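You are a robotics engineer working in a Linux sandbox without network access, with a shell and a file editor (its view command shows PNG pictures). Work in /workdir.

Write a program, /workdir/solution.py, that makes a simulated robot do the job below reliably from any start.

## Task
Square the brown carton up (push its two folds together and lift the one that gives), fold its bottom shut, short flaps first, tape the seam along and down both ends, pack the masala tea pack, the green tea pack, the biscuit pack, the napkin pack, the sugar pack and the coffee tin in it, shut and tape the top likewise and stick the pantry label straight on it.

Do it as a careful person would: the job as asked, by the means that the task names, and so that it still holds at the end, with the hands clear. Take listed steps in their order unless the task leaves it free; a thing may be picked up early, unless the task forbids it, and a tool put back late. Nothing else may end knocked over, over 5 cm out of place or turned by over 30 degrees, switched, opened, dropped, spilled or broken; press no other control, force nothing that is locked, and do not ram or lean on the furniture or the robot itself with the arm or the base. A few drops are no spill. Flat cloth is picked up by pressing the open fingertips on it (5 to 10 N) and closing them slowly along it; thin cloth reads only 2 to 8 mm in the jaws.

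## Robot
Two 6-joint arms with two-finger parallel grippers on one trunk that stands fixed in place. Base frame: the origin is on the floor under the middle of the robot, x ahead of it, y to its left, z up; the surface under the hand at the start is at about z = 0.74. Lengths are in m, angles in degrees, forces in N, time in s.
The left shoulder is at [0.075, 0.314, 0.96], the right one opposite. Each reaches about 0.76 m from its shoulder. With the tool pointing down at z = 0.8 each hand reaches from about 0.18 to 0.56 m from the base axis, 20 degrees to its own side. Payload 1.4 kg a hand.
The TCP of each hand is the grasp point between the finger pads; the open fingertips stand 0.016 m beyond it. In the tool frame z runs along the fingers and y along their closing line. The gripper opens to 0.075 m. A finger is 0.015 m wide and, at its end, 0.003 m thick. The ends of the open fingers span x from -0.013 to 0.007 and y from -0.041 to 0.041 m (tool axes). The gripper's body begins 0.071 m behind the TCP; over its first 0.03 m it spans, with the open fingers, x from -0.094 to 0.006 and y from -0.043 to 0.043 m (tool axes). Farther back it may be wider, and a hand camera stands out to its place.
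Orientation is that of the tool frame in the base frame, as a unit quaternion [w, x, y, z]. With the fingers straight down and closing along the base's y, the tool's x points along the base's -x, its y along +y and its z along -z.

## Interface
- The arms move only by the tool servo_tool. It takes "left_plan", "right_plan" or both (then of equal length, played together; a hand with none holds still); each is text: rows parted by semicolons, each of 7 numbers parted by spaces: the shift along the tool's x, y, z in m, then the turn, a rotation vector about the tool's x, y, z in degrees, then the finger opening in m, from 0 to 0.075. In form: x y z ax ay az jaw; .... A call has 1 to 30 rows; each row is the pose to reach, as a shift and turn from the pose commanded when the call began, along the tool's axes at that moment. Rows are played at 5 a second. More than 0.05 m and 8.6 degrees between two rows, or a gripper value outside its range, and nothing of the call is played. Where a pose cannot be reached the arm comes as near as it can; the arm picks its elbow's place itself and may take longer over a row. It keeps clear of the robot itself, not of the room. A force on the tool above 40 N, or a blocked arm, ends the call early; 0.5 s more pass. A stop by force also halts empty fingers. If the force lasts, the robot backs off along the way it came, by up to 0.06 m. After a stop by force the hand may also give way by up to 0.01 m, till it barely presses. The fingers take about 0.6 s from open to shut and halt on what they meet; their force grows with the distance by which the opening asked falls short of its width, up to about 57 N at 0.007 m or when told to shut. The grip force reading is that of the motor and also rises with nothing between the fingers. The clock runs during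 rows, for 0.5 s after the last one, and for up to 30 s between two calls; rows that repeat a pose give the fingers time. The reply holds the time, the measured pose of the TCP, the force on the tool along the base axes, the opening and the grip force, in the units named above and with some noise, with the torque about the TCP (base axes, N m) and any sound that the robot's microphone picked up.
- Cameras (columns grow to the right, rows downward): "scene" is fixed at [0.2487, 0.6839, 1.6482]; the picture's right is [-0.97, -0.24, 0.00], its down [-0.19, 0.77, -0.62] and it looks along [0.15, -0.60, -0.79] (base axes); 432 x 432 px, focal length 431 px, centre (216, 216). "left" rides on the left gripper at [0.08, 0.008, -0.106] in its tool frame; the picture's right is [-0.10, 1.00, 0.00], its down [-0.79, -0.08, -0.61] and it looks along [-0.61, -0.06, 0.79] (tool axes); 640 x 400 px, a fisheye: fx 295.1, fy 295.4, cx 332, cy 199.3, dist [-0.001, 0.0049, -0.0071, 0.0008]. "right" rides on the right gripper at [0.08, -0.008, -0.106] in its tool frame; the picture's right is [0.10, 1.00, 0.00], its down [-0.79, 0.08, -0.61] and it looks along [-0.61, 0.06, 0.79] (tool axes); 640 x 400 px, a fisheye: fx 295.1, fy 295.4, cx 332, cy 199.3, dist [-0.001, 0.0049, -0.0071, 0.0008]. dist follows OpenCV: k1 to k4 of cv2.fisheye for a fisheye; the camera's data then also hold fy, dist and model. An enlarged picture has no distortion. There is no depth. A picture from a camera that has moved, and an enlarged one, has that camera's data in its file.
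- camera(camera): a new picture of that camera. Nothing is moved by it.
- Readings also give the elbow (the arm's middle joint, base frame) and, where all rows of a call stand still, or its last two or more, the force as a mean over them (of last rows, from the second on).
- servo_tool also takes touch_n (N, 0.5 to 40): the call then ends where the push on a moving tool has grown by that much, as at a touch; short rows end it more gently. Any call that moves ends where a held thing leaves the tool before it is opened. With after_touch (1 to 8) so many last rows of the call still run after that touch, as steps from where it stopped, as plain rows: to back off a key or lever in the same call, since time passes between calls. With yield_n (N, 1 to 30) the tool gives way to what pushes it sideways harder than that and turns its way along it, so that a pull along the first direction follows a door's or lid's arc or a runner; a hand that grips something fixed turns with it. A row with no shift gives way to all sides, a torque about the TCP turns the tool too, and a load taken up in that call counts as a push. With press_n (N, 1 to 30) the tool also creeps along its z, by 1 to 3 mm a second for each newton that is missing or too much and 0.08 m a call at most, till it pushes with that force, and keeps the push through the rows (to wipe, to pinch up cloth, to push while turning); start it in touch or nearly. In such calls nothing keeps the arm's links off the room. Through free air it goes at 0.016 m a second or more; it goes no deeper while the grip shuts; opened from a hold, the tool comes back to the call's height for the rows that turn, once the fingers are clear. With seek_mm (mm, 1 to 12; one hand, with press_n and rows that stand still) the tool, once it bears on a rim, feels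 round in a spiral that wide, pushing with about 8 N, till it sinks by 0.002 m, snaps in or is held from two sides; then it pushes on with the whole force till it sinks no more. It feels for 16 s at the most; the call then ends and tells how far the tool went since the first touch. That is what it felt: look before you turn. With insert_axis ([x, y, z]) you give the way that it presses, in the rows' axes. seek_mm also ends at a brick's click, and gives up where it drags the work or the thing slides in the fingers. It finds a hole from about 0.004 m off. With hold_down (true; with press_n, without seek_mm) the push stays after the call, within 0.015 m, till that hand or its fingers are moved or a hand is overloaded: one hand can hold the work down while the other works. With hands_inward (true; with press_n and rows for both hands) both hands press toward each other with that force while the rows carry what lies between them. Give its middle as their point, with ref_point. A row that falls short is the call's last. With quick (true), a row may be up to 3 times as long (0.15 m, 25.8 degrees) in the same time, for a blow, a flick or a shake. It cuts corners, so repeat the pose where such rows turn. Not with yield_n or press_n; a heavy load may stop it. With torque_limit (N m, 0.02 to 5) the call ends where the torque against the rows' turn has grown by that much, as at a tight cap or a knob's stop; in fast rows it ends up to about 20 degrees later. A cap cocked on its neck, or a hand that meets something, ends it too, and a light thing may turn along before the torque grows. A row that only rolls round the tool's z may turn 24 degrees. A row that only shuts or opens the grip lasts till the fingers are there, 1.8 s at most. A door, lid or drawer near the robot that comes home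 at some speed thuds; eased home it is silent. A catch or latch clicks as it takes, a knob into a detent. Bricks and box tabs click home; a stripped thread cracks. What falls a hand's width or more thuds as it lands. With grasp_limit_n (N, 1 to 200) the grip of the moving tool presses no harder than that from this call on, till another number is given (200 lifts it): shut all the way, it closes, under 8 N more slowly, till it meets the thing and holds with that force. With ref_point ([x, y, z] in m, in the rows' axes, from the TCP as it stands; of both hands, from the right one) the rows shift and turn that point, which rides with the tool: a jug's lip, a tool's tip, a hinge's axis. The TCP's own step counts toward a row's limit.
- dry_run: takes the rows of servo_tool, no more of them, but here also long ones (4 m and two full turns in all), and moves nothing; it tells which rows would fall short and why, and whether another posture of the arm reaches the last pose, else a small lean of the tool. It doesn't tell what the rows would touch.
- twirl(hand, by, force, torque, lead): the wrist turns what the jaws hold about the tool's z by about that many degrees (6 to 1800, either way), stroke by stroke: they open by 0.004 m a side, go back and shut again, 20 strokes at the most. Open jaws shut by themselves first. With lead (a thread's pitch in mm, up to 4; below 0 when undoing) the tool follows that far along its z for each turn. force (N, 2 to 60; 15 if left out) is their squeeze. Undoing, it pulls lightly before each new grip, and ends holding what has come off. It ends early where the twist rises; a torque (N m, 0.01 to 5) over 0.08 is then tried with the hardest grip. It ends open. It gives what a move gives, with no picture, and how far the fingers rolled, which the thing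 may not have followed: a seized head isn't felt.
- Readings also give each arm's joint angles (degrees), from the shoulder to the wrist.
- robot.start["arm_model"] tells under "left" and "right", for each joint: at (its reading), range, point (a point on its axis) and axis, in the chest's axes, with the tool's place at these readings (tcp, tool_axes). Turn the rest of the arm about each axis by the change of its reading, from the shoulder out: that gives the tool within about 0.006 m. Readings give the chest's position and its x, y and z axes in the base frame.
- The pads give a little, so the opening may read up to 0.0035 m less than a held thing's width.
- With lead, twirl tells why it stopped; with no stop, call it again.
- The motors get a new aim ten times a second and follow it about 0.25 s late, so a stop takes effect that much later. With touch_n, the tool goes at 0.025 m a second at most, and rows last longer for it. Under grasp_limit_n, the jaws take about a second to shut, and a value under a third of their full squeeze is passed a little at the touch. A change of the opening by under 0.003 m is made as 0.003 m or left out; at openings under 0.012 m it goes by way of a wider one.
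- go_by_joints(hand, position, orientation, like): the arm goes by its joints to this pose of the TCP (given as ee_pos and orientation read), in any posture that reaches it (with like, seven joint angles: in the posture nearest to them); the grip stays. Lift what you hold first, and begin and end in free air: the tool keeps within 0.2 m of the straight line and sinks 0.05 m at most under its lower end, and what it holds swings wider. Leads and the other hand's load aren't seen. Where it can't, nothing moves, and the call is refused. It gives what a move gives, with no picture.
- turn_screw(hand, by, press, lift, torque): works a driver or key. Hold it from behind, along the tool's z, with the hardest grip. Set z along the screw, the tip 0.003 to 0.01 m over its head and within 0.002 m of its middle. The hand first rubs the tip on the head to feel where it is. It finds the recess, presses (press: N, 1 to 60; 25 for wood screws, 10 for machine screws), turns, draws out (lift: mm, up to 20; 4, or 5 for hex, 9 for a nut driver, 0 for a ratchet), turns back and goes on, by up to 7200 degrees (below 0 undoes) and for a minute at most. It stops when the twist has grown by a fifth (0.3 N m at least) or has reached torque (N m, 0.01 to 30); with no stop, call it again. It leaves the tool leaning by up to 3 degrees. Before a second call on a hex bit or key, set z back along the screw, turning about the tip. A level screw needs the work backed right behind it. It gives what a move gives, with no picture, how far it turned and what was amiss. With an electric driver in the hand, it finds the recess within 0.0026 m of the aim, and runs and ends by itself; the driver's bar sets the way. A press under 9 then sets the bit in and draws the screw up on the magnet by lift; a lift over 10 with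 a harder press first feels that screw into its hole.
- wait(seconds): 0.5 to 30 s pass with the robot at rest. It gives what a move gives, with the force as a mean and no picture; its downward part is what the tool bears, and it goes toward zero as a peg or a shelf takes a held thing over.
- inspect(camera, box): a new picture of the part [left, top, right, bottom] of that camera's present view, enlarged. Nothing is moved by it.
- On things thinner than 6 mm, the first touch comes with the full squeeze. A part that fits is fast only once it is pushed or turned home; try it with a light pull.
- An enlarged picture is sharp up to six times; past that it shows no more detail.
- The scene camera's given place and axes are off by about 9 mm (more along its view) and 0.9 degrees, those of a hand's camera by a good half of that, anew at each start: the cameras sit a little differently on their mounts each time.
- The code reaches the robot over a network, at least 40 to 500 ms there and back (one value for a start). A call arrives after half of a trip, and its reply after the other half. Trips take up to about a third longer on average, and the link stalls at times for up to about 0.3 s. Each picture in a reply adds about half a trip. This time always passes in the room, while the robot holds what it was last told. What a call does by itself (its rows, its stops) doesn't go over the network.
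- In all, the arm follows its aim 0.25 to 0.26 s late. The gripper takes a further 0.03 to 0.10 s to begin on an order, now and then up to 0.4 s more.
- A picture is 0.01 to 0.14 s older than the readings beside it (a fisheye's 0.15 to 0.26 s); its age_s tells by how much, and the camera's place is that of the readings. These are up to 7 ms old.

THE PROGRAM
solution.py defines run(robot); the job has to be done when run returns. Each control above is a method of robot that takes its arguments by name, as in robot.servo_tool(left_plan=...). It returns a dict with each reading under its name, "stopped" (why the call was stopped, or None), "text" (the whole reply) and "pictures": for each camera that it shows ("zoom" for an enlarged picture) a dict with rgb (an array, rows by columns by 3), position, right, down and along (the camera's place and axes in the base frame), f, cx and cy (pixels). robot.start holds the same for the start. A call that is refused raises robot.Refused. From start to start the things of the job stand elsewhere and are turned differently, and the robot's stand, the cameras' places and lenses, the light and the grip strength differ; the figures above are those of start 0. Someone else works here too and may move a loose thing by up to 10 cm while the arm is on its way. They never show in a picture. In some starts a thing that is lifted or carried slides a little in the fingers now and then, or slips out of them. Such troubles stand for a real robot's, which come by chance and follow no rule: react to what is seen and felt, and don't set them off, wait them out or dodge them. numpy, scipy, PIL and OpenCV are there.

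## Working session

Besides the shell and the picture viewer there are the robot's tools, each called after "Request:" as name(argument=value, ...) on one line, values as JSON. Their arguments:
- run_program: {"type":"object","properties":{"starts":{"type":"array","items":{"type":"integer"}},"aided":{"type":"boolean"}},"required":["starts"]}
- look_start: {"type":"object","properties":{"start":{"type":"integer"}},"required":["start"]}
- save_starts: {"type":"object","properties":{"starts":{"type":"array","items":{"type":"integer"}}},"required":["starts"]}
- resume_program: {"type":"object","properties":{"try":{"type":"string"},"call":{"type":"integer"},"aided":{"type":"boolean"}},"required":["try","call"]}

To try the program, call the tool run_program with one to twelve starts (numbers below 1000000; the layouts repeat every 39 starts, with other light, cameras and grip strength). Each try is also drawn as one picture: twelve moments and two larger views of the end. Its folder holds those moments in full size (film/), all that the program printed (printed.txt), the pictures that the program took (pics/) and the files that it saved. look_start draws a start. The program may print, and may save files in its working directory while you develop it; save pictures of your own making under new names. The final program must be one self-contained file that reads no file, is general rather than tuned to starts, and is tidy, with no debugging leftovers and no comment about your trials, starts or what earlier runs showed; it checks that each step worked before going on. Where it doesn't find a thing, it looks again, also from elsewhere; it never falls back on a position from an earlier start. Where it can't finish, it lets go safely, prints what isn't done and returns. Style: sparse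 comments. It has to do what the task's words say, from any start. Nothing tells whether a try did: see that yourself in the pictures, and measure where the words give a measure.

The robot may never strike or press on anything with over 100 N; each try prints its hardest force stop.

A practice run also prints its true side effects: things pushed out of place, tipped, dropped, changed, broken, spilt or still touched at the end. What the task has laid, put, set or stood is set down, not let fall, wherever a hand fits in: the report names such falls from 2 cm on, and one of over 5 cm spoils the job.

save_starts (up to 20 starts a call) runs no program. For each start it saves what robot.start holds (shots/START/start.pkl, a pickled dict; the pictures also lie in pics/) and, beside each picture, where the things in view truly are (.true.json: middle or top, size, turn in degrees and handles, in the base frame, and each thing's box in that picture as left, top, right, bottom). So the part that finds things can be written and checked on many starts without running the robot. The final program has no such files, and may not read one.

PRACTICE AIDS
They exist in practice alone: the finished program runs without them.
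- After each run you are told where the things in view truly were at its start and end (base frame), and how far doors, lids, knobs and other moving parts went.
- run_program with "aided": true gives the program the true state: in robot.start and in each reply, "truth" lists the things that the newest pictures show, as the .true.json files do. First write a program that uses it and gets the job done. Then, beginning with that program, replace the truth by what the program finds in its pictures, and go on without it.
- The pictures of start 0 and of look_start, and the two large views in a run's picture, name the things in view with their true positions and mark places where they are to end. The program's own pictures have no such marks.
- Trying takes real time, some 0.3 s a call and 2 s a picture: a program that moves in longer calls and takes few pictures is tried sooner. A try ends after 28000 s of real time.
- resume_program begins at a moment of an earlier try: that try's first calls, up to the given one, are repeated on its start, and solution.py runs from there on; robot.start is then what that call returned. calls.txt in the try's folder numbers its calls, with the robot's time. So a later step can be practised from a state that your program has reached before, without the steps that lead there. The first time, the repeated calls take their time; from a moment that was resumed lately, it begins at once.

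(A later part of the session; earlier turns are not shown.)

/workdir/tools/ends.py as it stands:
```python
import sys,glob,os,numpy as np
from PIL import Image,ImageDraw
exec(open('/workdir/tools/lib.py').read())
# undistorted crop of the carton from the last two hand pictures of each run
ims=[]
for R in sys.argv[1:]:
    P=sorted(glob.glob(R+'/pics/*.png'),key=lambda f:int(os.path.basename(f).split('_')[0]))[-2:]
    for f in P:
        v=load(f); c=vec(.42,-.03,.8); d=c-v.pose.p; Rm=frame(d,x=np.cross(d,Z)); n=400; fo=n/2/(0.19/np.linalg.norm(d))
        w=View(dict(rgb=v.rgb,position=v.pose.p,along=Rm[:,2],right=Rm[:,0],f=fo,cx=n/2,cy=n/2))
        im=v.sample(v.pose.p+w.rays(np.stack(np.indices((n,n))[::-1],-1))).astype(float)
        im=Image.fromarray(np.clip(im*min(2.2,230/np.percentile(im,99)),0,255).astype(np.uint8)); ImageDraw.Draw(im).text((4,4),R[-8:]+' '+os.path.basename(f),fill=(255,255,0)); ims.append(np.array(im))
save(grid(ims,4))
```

Request:
run_program(starts=[480,486,487,488,489,490,491,492])

```text
start 480: the program ran to its end; ended at 2303 s after 985 calls; force stops 0; side effects: none; picture: runs/135_start480/film.png
truly, at the start (base frame, m): brown carton middle [0.442, -0.033, 0.742], turned -90.0 degrees; masala tea pack middle [0.581, 0.172, 0.76], turned -20.0 degrees; brown carton inside top [0.397, -0.034, 0.828], turned -90.0 degrees; green tea pack middle [0.514, 0.313, 0.76], turned -167.0 degrees; biscuit pack middle [0.449, 0.175, 0.755], turned 110.0 degrees; napkin pack middle [0.376, 0.38, 0.753], turned -74.0 degrees; sugar pack middle [0.645, 0.05, 0.757], turned -71.0 degrees; coffee tin middle [0.522, 0.407, 0.76], turned 108.0 degrees; pantry label middle [0.647, -0.272, 0.815], turned -83.0 degrees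; red tape gun middle [0.441, -0.437, 0.769], turned 7.0 degrees; brown carton right bottom flap middle [0.353, -0.244, 0.745], turned to -0.0 degrees (shut 90.0, open 0.0); brown carton left bottom flap middle [0.351, 0.006, 0.749], turned to 0.0 degrees (shut 90.0, open 0.0); brown carton left wall middle [0.441, 0.007, 0.749], turned to 2.0 degrees (shut 90.0, open 0.0); brown carton back bottom flap middle [0.349, -0.204, 0.752], turned to 0.0 degrees (shut 90.0, open 0.0); brown carton front bottom flap middle [0.348, -0.034, 0.742], turned to 0.0 degrees (shut 90.0, open 0.0); brown carton right wall middle [0.443, -0.244, 0.745], turned to 2.0 degrees (shut 90.0, open 0.0)
truly, at the end (base frame, m): brown carton middle [0.481, -0.019, 0.792], turned -85.0 degrees; pantry label middle [0.44, -0.037, 0.845], turned 5.0 degrees; red tape gun middle [0.449, -0.442, 0.769], turned 7.0 degrees; brown carton right wall middle [0.407, -0.155, 0.792], turned to 88.9 degrees (shut 90.0, open 0.0); brown carton right top flap middle [0.402, -0.112, 0.839], turned to 89.9 degrees (shut 90.0, open 0.0); parts board middle [0.343, 0.8, 0.757], turned -90.0 degrees; brown carton left wall middle [0.383, 0.098, 0.792], turned to 88.9 degrees (shut 90.0, open 0.0); brown carton right bottom flap middle [0.402, -0.112, 0.745], turned to 89.7 degrees (shut 90.0, open 0.0); brown carton left top flap middle [0.388, 0.055, 0.839], turned to 89.9 degrees (shut 90.0, open 0.0)
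truly, parts that move: brown carton right bottom flap turns from 90 (shut) to 0 (open) degrees: -0 at the start, -0 to 147.6 on the way, 89.7 at the end; brown carton left bottom flap turns from 90 (shut) to 0 (open) degrees: 0 at the start, 0 to 150.3 on the way, 89.7 at the end; brown carton left wall turns from 90 (shut) to 0 (open) degrees: 2 at the start, 2 to 135 on the way, 88.9 at the end; brown carton back bottom flap turns from 90 (shut) to 0 (open) degrees: 0 at the start, -13.4 to 90.3 on the way, 90 at the end; brown carton front bottom flap turns from 90 (shut) to 0 (open) degrees: 0 at the start, 0 to 90.3 on the way, 90 at the end; brown carton right wall turns from 90 (shut) to 0 (open) degrees: 2 at the start, 2 to 93.7 on the way, 88.9 at the end; brown carton back wall turns from 90 (shut) to 0 (open) degrees: 178 at the start, 45 to 178 on the way, 91.1 at the end; brown carton back top flap turns from 90 (shut) to 0 (open) degrees: 0 at the start, -8 to 90.3 on the way, 89.8 at the end
The carton is packed, taped and labelled.

start 486: the program ran to its end; ended at 2663 s after 1183 calls; force stops 0; side effects: none; picture: runs/135_start486/film.png
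truly, at the start (base frame, m): brown carton middle [0.341, -0.059, 0.742], turned -81.0 degrees; masala tea pack middle [0.209, 0.14, 0.76], turned 151.0 degrees; brown carton inside top [0.297, -0.065, 0.828], turned -81.0 degrees; green tea pack middle [0.517, 0.365, 0.76], turned 35.0 degrees; biscuit pack middle [0.452, 0.156, 0.755], turned -87.0 degrees; napkin pack middle [0.355, 0.223, 0.753], turned -99.0 degrees; sugar pack middle [0.528, 0.186, 0.757], turned 99.0 degrees; coffee tin middle [0.407, 0.392, 0.76], turned -115.0 degrees; pantry label middle [0.567, -0.218, 0.815], turned -118.0 degrees; brown carton left wall middle [0.335, -0.019, 0.749], turned to 2.0 degrees (shut 90.0, open 0.0); brown carton front bottom flap middle [0.249, -0.073, 0.742], turned to 0.0 degrees (shut 90.0, open 0.0); brown carton left bottom flap middle [0.246, -0.033, 0.749], turned to 0.0 degrees (shut 90.0, open 0.0); brown carton front top flap middle [0.434, -0.044, 0.742], turned to 0.0 degrees (shut 90.0, open 0.0); brown carton left top flap middle [0.424, -0.005, 0.749], turned to 0.0 degrees (shut 90.0, open 0.0); brown carton back wall middle [0.367, -0.226, 0.752], turned to 178.0 degrees (shut 90.0, open 0.0); brown carton back bottom flap middle [0.274, -0.241, 0.752], turned to 0.0 degrees (shut 90.0, open 0.0)
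truly, at the end (base frame, m): brown carton middle [0.456, 0.042, 0.792], turned -89.0 degrees; pantry label middle [0.324, 0.029, 0.845], turned 0.0 degrees; red tape gun middle [0.356, -0.453, 0.769], turned 4.0 degrees; brown carton left wall middle [0.367, 0.167, 0.792], turned to 89.0 degrees (shut 90.0, open 0.0); brown carton left top flap middle [0.368, 0.124, 0.839], turned to 89.9 degrees (shut 90.0, open 0.0); label feeder middle [0.59, -0.23, 0.777], turned -119.0 degrees; brown carton right wall middle [0.371, -0.087, 0.792], turned to 89.0 degrees (shut 90.0, open 0.0); brown carton right top flap middle [0.369, -0.044, 0.839], turned to 89.9 degrees (shut 90.0, open 0.0)
truly, parts that move: brown carton left wall turns from 90 (shut) to 0 (open) degrees: 2 at the start, 2 to 135 on the way, 89 at the end; brown carton front bottom flap turns from 90 (shut) to 0 (open) degrees: 0 at the start, -4.5 to 90.3 on the way, 90 at the end; brown carton left bottom flap turns from 90 (shut) to 0 (open) degrees: 0 at the start, 0 to 148.8 on the way, 89.7 at the end; brown carton front top flap turns from 90 (shut) to 0 (open) degrees: 0 at the start, -0.2 to 90.3 on the way, 90.1 at the end; brown carton left top flap turns from 90 (shut) to 0 (open) degrees: 0 at the start, 0 to 122.1 on the way, 89.9 at the end; brown carton back wall turns from 90 (shut) to 0 (open) degrees: 178 at the start, 45 to 178 on the way, 91 at the end; brown carton back bottom flap turns from 90 (shut) to 0 (open) degrees: 0 at the start, -13.7 to 90.3 on the way, 90 at the end; brown carton back top flap turns from 90 (shut) to 0 (open) degrees: 0 at the start, -10.9 to 90.3 on the way, 90.1 at the end
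Trying again to square the carton up: the carton could not be squared up.
The carton is packed, taped and labelled.

start 487: the program ran to its end; ended at 2517 s after 1082 calls; force stops 0; side effects: none; picture: runs/135_start487/film.png
truly, at the start (base frame, m): brown carton middle [0.369, -0.124, 0.742], turned -88.0 degrees; masala tea pack middle [0.332, 0.241, 0.76], turned -105.0 degrees; brown carton inside top [0.325, -0.126, 0.828], turned -88.0 degrees; green tea pack middle [0.205, 0.211, 0.76], turned -16.0 degrees; biscuit pack middle [0.291, 0.079, 0.755], turned 152.0 degrees; napkin pack middle [0.551, 0.063, 0.753], turned -97.0 degrees; sugar pack middle [0.462, 0.149, 0.757], turned 17.0 degrees; coffee tin middle [0.442, 0.229, 0.76], turned 106.0 degrees; pantry label middle [0.709, -0.295, 0.815], turned -112.0 degrees; brown carton left bottom flap middle [0.278, -0.087, 0.749], turned to 0.0 degrees (shut 90.0, open 0.0); brown carton front bottom flap middle [0.276, -0.128, 0.742], turned to 0.0 degrees (shut 90.0, open 0.0); brown carton left wall middle [0.368, -0.084, 0.749], turned to 2.0 degrees (shut 90.0, open 0.0); brown carton back bottom flap middle [0.282, -0.297, 0.752], turned to 0.0 degrees (shut 90.0, open 0.0); brown carton back wall middle [0.376, -0.294, 0.752], turned to 178.0 degrees (shut 90.0, open 0.0); brown carton left top flap middle [0.458, -0.081, 0.749], turned to 0.0 degrees (shut 90.0, open 0.0); brown carton front top flap middle [0.463, -0.121, 0.742], turned to 0.0 degrees (shut 90.0, open 0.0)
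truly, at the end (base frame, m): brown carton middle [0.453, -0.015, 0.792], turned -85.0 degrees; pantry label middle [0.41, -0.026, 0.845], turned 5.0 degrees; red tape gun middle [0.323, -0.535, 0.769], turned 13.0 degrees; brown carton right wall middle [0.378, -0.149, 0.792], turned to 90.0 degrees (shut 90.0, open 0.0); brown carton right top flap middle [0.374, -0.106, 0.839], turned to 89.9 degrees (shut 90.0, open 0.0); brown carton left wall middle [0.355, 0.104, 0.792], turned to 90.0 degrees (shut 90.0, open 0.0); brown carton right bottom flap middle [0.374, -0.106, 0.745], turned to 89.7 degrees (shut 90.0, open 0.0); brown carton left top flap middle [0.359, 0.061, 0.839], turned to 89.9 degrees (shut 90.0, open 0.0)
truly, parts that move: brown carton left bottom flap turns from 90 (shut) to 0 (open) degrees: 0 at the start, 0 to 149.6 on the way, 89.7 at the end; brown carton front bottom flap turns from 90 (shut) to 0 (open) degrees: 0 at the start, 0 to 90.4 on the way, 90 at the end; brown carton left wall turns from 90 (shut) to 0 (open) degrees: 2 at the start, 2 to 135 on the way, 90 at the end; brown carton back bottom flap turns from 90 (shut) to 0 (open) degrees: 0 at the start, -14.4 to 90.4 on the way, 90 at the end; brown carton back wall turns from 90 (shut) to 0 (open) degrees: 178 at the start, 45 to 178 on the way, 90 at the end; brown carton left top flap turns from 90 (shut) to 0 (open) degrees: 0 at the start, 0 to 120.9 on the way, 89.9 at the end; brown carton front top flap turns from 90 (shut) to 0 (open) degrees: 0 at the start, -0.1 to 90.3 on the way, 90.2 at the end; brown carton back top flap turns from 90 (shut) to 0 (open) degrees: 0 at the start, -10 to 90.3 on the way, 90 at the end
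The carton is packed, taped and labelled.

start 488: the program ran to its end; ended at 2554 s after 1056 calls; force stops 0; side effects: none; picture: runs/135_start488/film.png
truly, at the start (base frame, m): brown carton middle [0.521, -0.093, 0.742], turned -94.0 degrees; masala tea pack middle [0.329, 0.113, 0.76], turned -34.0 degrees; brown carton inside top [0.477, -0.09, 0.828], turned -94.0 degrees; green tea pack middle [0.304, 0.284, 0.76], turned -165.0 degrees; biscuit pack middle [0.434, 0.139, 0.755], turned 107.0 degrees; napkin pack middle [0.422, 0.307, 0.753], turned -117.0 degrees; sugar pack middle [0.611, 0.28, 0.757], turned 7.0 degrees; coffee tin middle [0.57, 0.14, 0.76], turned 84.0 degrees; pantry label middle [0.77, -0.244, 0.815], turned -93.0 degrees; brown carton front bottom flap middle [0.428, -0.087, 0.742], turned to 0.0 degrees (shut 90.0, open 0.0); brown carton left bottom flap middle [0.435, -0.047, 0.749], turned to 0.0 degrees (shut 90.0, open 0.0); brown carton back bottom flap middle [0.415, -0.256, 0.752], turned to 0.0 degrees (shut 90.0, open 0.0); brown carton left wall middle [0.524, -0.053, 0.749], turned to 2.0 degrees (shut 90.0, open 0.0); brown carton back wall middle [0.509, -0.263, 0.752], turned to 178.0 degrees (shut 90.0, open 0.0); brown carton left top flap middle [0.614, -0.06, 0.749], turned to 0.0 degrees (shut 90.0, open 0.0); brown carton front top flap middle [0.615, -0.1, 0.742], turned to 0.0 degrees (shut 90.0, open 0.0)
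truly, at the end (base frame, m): brown carton middle [0.448, -0.026, 0.792], turned -86.0 degrees; pantry label middle [0.411, -0.041, 0.845], turned 4.0 degrees; red tape gun middle [0.537, -0.486, 0.769], turned -12.0 degrees; brown carton right wall middle [0.37, -0.158, 0.792], turned to 89.8 degrees (shut 90.0, open 0.0); brown carton right top flap middle [0.367, -0.115, 0.839], turned to 89.9 degrees (shut 90.0, open 0.0); brown carton left wall middle [0.354, 0.095, 0.792], turned to 89.8 degrees (shut 90.0, open 0.0); brown carton right bottom flap middle [0.367, -0.115, 0.745], turned to 89.7 degrees (shut 90.0, open 0.0); brown carton left top flap middle [0.356, 0.052, 0.839], turned to 89.9 degrees (shut 90.0, open 0.0)
truly, parts that move: brown carton front bottom flap turns from 90 (shut) to 0 (open) degrees: 0 at the start, -1.8 to 90.3 on the way, 90 at the end; brown carton left bottom flap turns from 90 (shut) to 0 (open) degrees: 0 at the start, 0 to 149.9 on the way, 89.7 at the end; brown carton back bottom flap turns from 90 (shut) to 0 (open) degrees: 0 at the start, -12 to 90.3 on the way, 90 at the end; brown carton left wall turns from 90 (shut) to 0 (open) degrees: 2 at the start, 2 to 135 on the way, 89.8 at the end; brown carton back wall turns from 90 (shut) to 0 (open) degrees: 178 at the start, 45 to 178 on the way, 90.2 at the end; brown carton left top flap turns from 90 (shut) to 0 (open) degrees: 0 at the start, 0 to 123 on the way, 89.9 at the end; brown carton front top flap turns from 90 (shut) to 0 (open) degrees: 0 at the start, -0.3 to 90.3 on the way, 90.2 at the end; brown carton back top flap turns from 90 (shut) to 0 (open) degrees: 0 at the start, -8.9 to 90.3 on the way, 89.9 at the end
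The carton is packed, taped and labelled.

start 489: the program ran to its end; ended at 2409 s after 1136 calls; force stops 0; side effects: none; picture: runs/135_start489/film.png
truly, at the start (base frame, m): brown carton middle [0.457, -0.212, 0.742], turned -92.0 degrees; masala tea pack middle [0.457, 0.151, 0.76], turned 36.0 degrees; brown carton inside top [0.413, -0.21, 0.828], turned -92.0 degrees; green tea pack middle [0.484, 0.031, 0.76], turned 11.0 degrees; biscuit pack middle [0.349, 0.234, 0.755], turned 85.0 degrees; napkin pack middle [0.491, 0.26, 0.753], turned 50.0 degrees; sugar pack middle [0.696, -0.09, 0.757], turned -168.0 degrees; coffee tin middle [0.589, 0.049, 0.76], turned -126.0 degrees; pantry label middle [0.701, -0.411, 0.815], turned -73.0 degrees; brown carton front bottom flap middle [0.363, -0.209, 0.742], turned to 0.0 degrees (shut 90.0, open 0.0); brown carton left bottom flap middle [0.369, -0.169, 0.749], turned to 0.0 degrees (shut 90.0, open 0.0); brown carton left wall middle [0.459, -0.172, 0.749], turned to 2.0 degrees (shut 90.0, open 0.0); brown carton back bottom flap middle [0.358, -0.379, 0.752], turned to 0.0 degrees (shut 90.0, open 0.0); brown carton back wall middle [0.451, -0.382, 0.752], turned to 178.0 degrees (shut 90.0, open 0.0); fuse carrier middle [0.393, 0.65, 0.765], turned 180.0 degrees; parts board middle [0.393, 0.65, 0.757], turned -90.0 degrees
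truly, at the end (base frame, m): brown carton middle [0.509, -0.037, 0.792], turned -87.0 degrees; pantry label middle [0.467, -0.062, 0.845], turned 4.0 degrees; fuse carrier middle [0.393, 0.65, 0.765], turned 180.0 degrees; parts board middle [0.393, 0.65, 0.757], turned -90.0 degrees; brown carton right wall middle [0.43, -0.17, 0.792], turned to 89.2 degrees (shut 90.0, open 0.0); red tape gun middle [0.556, -0.63, 0.769], turned 8.0 degrees; brown carton right top flap middle [0.427, -0.127, 0.839], turned to 89.9 degrees (shut 90.0, open 0.0); cover plate middle [0.553, 0.645, 0.753], turned -90.0 degrees; brown carton left wall middle [0.414, 0.083, 0.792], turned to 89.2 degrees (shut 90.0, open 0.0)
truly, parts that move: brown carton front bottom flap turns from 90 (shut) to 0 (open) degrees: 0 at the start, -2.6 to 90.3 on the way, 90 at the end; brown carton left bottom flap turns from 90 (shut) to 0 (open) degrees: 0 at the start, 0 to 150.9 on the way, 89.7 at the end; brown carton left wall turns from 90 (shut) to 0 (open) degrees: 2 at the start, 2 to 135 on the way, 89.2 at the end; brown carton back bottom flap turns from 90 (shut) to 0 (open) degrees: 0 at the start, -12.9 to 90.3 on the way, 90 at the end; brown carton back wall turns from 90 (shut) to 0 (open) degrees: 178 at the start, 45 to 178 on the way, 90.8 at the end; brown carton back top flap turns from 90 (shut) to 0 (open) degrees: 0 at the start, -6.3 to 90.3 on the way, 90 at the end; brown carton right bottom flap turns from 90 (shut) to 0 (open) degrees: -0 at the start, -0 to 147.9 on the way, 89.7 at the end; brown carton front top flap turns from 90 (shut) to 0 (open) degrees: 0 at the start, -0.3 to 90.3 on the way, 90.2 at the end
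The carton is packed, taped and labelled.

start 490: the program ran to its end; ended at 2404 s after 958 calls; force stops 0; side effects: none; picture: runs/135_start490/film.png
truly, at the start (base frame, m): masala tea pack middle [0.262, 0.278, 0.76], turned 20.0 degrees; brown carton inside top [0.37, 0.083, 0.828], turned -118.0 degrees; green tea pack middle [0.305, 0.399, 0.76], turned -102.0 degrees; biscuit pack middle [0.47, 0.269, 0.755], turned 77.0 degrees; napkin pack middle [0.578, 0.314, 0.753], turned 2.0 degrees; sugar pack middle [0.415, 0.375, 0.757], turned -99.0 degrees; coffee tin middle [0.554, 0.389, 0.76], turned 28.0 degrees; pantry label middle [0.66, -0.217, 0.815], turned -95.0 degrees; brown carton back bottom flap middle [0.248, -0.045, 0.752], turned to 0.0 degrees (shut 90.0, open 0.0); brown carton back wall middle [0.331, -0.088, 0.752], turned to 178.0 degrees (shut 90.0, open 0.0); brown carton front bottom flap middle [0.327, 0.106, 0.742], turned to 0.0 degrees (shut 90.0, open 0.0); brown carton back top flap middle [0.414, -0.132, 0.752], turned to 0.0 degrees (shut 90.0, open 0.0); brown carton left bottom flap middle [0.349, 0.139, 0.749], turned to 0.0 degrees (shut 90.0, open 0.0); brown carton left wall middle [0.429, 0.097, 0.749], turned to 2.0 degrees (shut 90.0, open 0.0); brown carton front top flap middle [0.493, 0.018, 0.742], turned to 0.0 degrees (shut 90.0, open 0.0); brown carton left top flap middle [0.508, 0.056, 0.749], turned to 0.0 degrees (shut 90.0, open 0.0)
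truly, at the end (base frame, m): brown carton middle [0.463, -0.021, 0.792], turned -86.0 degrees; pantry label middle [0.425, -0.036, 0.845], turned 4.0 degrees; red tape gun middle [0.422, -0.405, 0.769], turned -4.0 degrees; brown carton right wall middle [0.386, -0.154, 0.792], turned to 89.5 degrees (shut 90.0, open 0.0); brown carton right top flap middle [0.383, -0.111, 0.839], turned to 89.9 degrees (shut 90.0, open 0.0); brown carton left wall middle [0.367, 0.099, 0.792], turned to 89.5 degrees (shut 90.0, open 0.0); brown carton left top flap middle [0.371, 0.056, 0.839], turned to 89.9 degrees (shut 90.0, open 0.0)
truly, parts that move: brown carton back bottom flap turns from 90 (shut) to 0 (open) degrees: 0 at the start, -12.8 to 90.3 on the way, 90 at the end; brown carton back wall turns from 90 (shut) to 0 (open) degrees: 178 at the start, 45 to 178 on the way, 90.5 at the end; brown carton front bottom flap turns from 90 (shut) to 0 (open) degrees: 0 at the start, 0 to 90.3 on the way, 90 at the end; brown carton back top flap turns from 90 (shut) to 0 (open) degrees: 0 at the start, -8.3 to 90.3 on the way, 89.9 at the end; brown carton left bottom flap turns from 90 (shut) to 0 (open) degrees: 0 at the start, 0 to 148.3 on the way, 89.7 at the end; brown carton left wall turns from 90 (shut) to 0 (open) degrees: 2 at the start, 2 to 135 on the way, 89.5 at the end; brown carton front top flap turns from 90 (shut) to 0 (open) degrees: 0 at the start, -1 to 90.3 on the way, 90.2 at the end; brown carton left top flap turns from 90 (shut) to 0 (open) degrees: 0 at the start, -0.6 to 123.7 on the way, 89.9 at the end
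The carton is packed, taped and labelled.

start 491: the program ran to its end; ended at 2387 s after 1048 calls; force stops 0; side effects: none; picture: runs/135_start491/film.png
truly, at the start (base frame, m): brown carton middle [0.483, -0.02, 0.742], turned -90.0 degrees; masala tea pack middle [0.346, 0.197, 0.76], turned 155.0 degrees; brown carton inside top [0.438, -0.02, 0.828], turned -90.0 degrees; green tea pack middle [0.371, 0.332, 0.76], turned 99.0 degrees; biscuit pack middle [0.624, 0.366, 0.755], turned 90.0 degrees; napkin pack middle [0.485, 0.316, 0.753], turned 85.0 degrees; sugar pack middle [0.689, 0.019, 0.757], turned -178.0 degrees; coffee tin middle [0.692, 0.127, 0.76], turned -135.0 degrees; pantry label middle [0.733, -0.245, 0.815], turned -90.0 degrees; brown carton left bottom flap middle [0.393, 0.02, 0.749], turned to 0.0 degrees (shut 90.0, open 0.0); brown carton front bottom flap middle [0.389, -0.02, 0.742], turned to 0.0 degrees (shut 90.0, open 0.0); brown carton left wall middle [0.483, 0.02, 0.749], turned to 2.0 degrees (shut 90.0, open 0.0); red tape gun middle [0.502, -0.441, 0.769], turned 10.0 degrees; brown carton right bottom flap middle [0.393, -0.23, 0.745], turned to -0.0 degrees (shut 90.0, open 0.0); brown carton back bottom flap middle [0.389, -0.19, 0.752], turned to 0.0 degrees (shut 90.0, open 0.0); brown carton left top flap middle [0.573, 0.02, 0.749], turned to 0.0 degrees (shut 90.0, open 0.0)
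truly, at the end (base frame, m): brown carton middle [0.492, -0.025, 0.792], turned -86.0 degrees; pantry label middle [0.446, -0.04, 0.845], turned 4.0 degrees; red tape gun middle [0.507, -0.451, 0.769], turned 8.0 degrees; brown carton right wall middle [0.414, -0.157, 0.792], turned to 89.6 degrees (shut 90.0, open 0.0); brown carton right top flap middle [0.411, -0.114, 0.839], turned to 89.9 degrees (shut 90.0, open 0.0); brown carton left wall middle [0.398, 0.096, 0.792], turned to 89.6 degrees (shut 90.0, open 0.0); brown carton right bottom flap middle [0.411, -0.114, 0.745], turned to 89.7 degrees (shut 90.0, open 0.0)
truly, parts that move: brown carton left bottom flap turns from 90 (shut) to 0 (open) degrees: 0 at the start, 0 to 148.1 on the way, 89.7 at the end; brown carton front bottom flap turns from 90 (shut) to 0 (open) degrees: 0 at the start, 0 to 90.3 on the way, 90 at the end; brown carton left wall turns from 90 (shut) to 0 (open) degrees: 2 at the start, 2 to 135 on the way, 89.6 at the end; brown carton right bottom flap turns from 90 (shut) to 0 (open) degrees: -0 at the start, -0 to 145.2 on the way, 89.7 at the end; brown carton back bottom flap turns from 90 (shut) to 0 (open) degrees: 0 at the start, -13.7 to 90.3 on the way, 90 at the end; brown carton left top flap turns from 90 (shut) to 0 (open) degrees: 0 at the start, 0 to 124 on the way, 89.9 at the end; brown carton back wall turns from 90 (shut) to 0 (open) degrees: 178 at the start, 45 to 178 on the way, 90.4 at the end; brown carton back top flap turns from 90 (shut) to 0 (open) degrees: 0 at the start, -9.5 to 90.3 on the way, 90 at the end
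The carton is packed, taped and labelled.

start 492: the program ran to its end; ended at 2679 s after 1038 calls; force stops 0; side effects: none; picture: runs/135_start492/film.png
truly, at the start (base frame, m): brown carton middle [0.343, -0.019, 0.742], turned -72.0 degrees; masala tea pack middle [0.524, 0.109, 0.76], turned 108.0 degrees; brown carton inside top [0.301, -0.033, 0.828], turned -72.0 degrees; green tea pack middle [0.384, 0.315, 0.76], turned 129.0 degrees; biscuit pack middle [0.606, -0.008, 0.755], turned -105.0 degrees; napkin pack middle [0.601, 0.271, 0.753], turned -141.0 degrees; sugar pack middle [0.379, 0.2, 0.757], turned -163.0 degrees; coffee tin middle [0.475, 0.212, 0.76], turned -48.0 degrees; pantry label middle [0.663, -0.252, 0.815], turned -84.0 degrees; brown carton left bottom flap middle [0.245, -0.008, 0.749], turned to 0.0 degrees (shut 90.0, open 0.0); brown carton front bottom flap middle [0.254, -0.048, 0.742], turned to 0.0 degrees (shut 90.0, open 0.0); brown carton left wall middle [0.331, 0.019, 0.749], turned to 2.0 degrees (shut 90.0, open 0.0); brown carton left top flap middle [0.417, 0.046, 0.749], turned to 0.0 degrees (shut 90.0, open 0.0); brown carton back bottom flap middle [0.305, -0.21, 0.752], turned to 0.0 degrees (shut 90.0, open 0.0); brown carton front top flap middle [0.433, 0.009, 0.742], turned to 0.0 degrees (shut 90.0, open 0.0); brown carton back wall middle [0.395, -0.181, 0.752], turned to 178.0 degrees (shut 90.0, open 0.0)
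truly, at the end (base frame, m): brown carton middle [0.437, -0.026, 0.792], turned -86.0 degrees; pantry label middle [0.393, -0.042, 0.845], turned 4.0 degrees; red tape gun middle [0.503, -0.468, 0.769], turned 29.0 degrees; brown carton right wall middle [0.359, -0.16, 0.792], turned to 89.4 degrees (shut 90.0, open 0.0); brown carton right top flap middle [0.356, -0.117, 0.839], turned to 89.9 degrees (shut 90.0, open 0.0); brown carton left wall middle [0.341, 0.093, 0.792], turned to 89.4 degrees (shut 90.0, open 0.0); brown carton right bottom flap middle [0.356, -0.117, 0.745], turned to 89.7 degrees (shut 90.0, open 0.0); brown carton left top flap middle [0.345, 0.05, 0.839], turned to 89.9 degrees (shut 90.0, open 0.0)
truly, parts that move: brown carton left bottom flap turns from 90 (shut) to 0 (open) degrees: 0 at the start, 0 to 149 on the way, 89.7 at the end; brown carton front bottom flap turns from 90 (shut) to 0 (open) degrees: 0 at the start, 0 to 90.3 on the way, 90 at the end; brown carton left wall turns from 90 (shut) to 0 (open) degrees: 2 at the start, 2 to 135 on the way, 89.4 at the end; brown carton left top flap turns from 90 (shut) to 0 (open) degrees: 0 at the start, 0 to 122.1 on the way, 89.9 at the end; brown carton back bottom flap turns from 90 (shut) to 0 (open) degrees: 0 at the start, -12.8 to 90.3 on the way, 90 at the end; brown carton front top flap turns from 90 (shut) to 0 (open) degrees: 0 at the start, -0.8 to 90.3 on the way, 90.2 at the end; brown carton back wall turns from 90 (shut) to 0 (open) degrees: 178 at the start, 45 to 178 on the way, 90.6 at the end; brown carton back top flap turns from 90 (shut) to 0 (open) degrees: 0 at the start, -10.5 to 90.3 on the way, 90 at the end
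The carton is packed, taped and labelled.
```

```bash
cd /workdir && python3 tools/ends.py runs/135_* && python3 tools/packed.py runs/135_*
```

```text
(no output)
```

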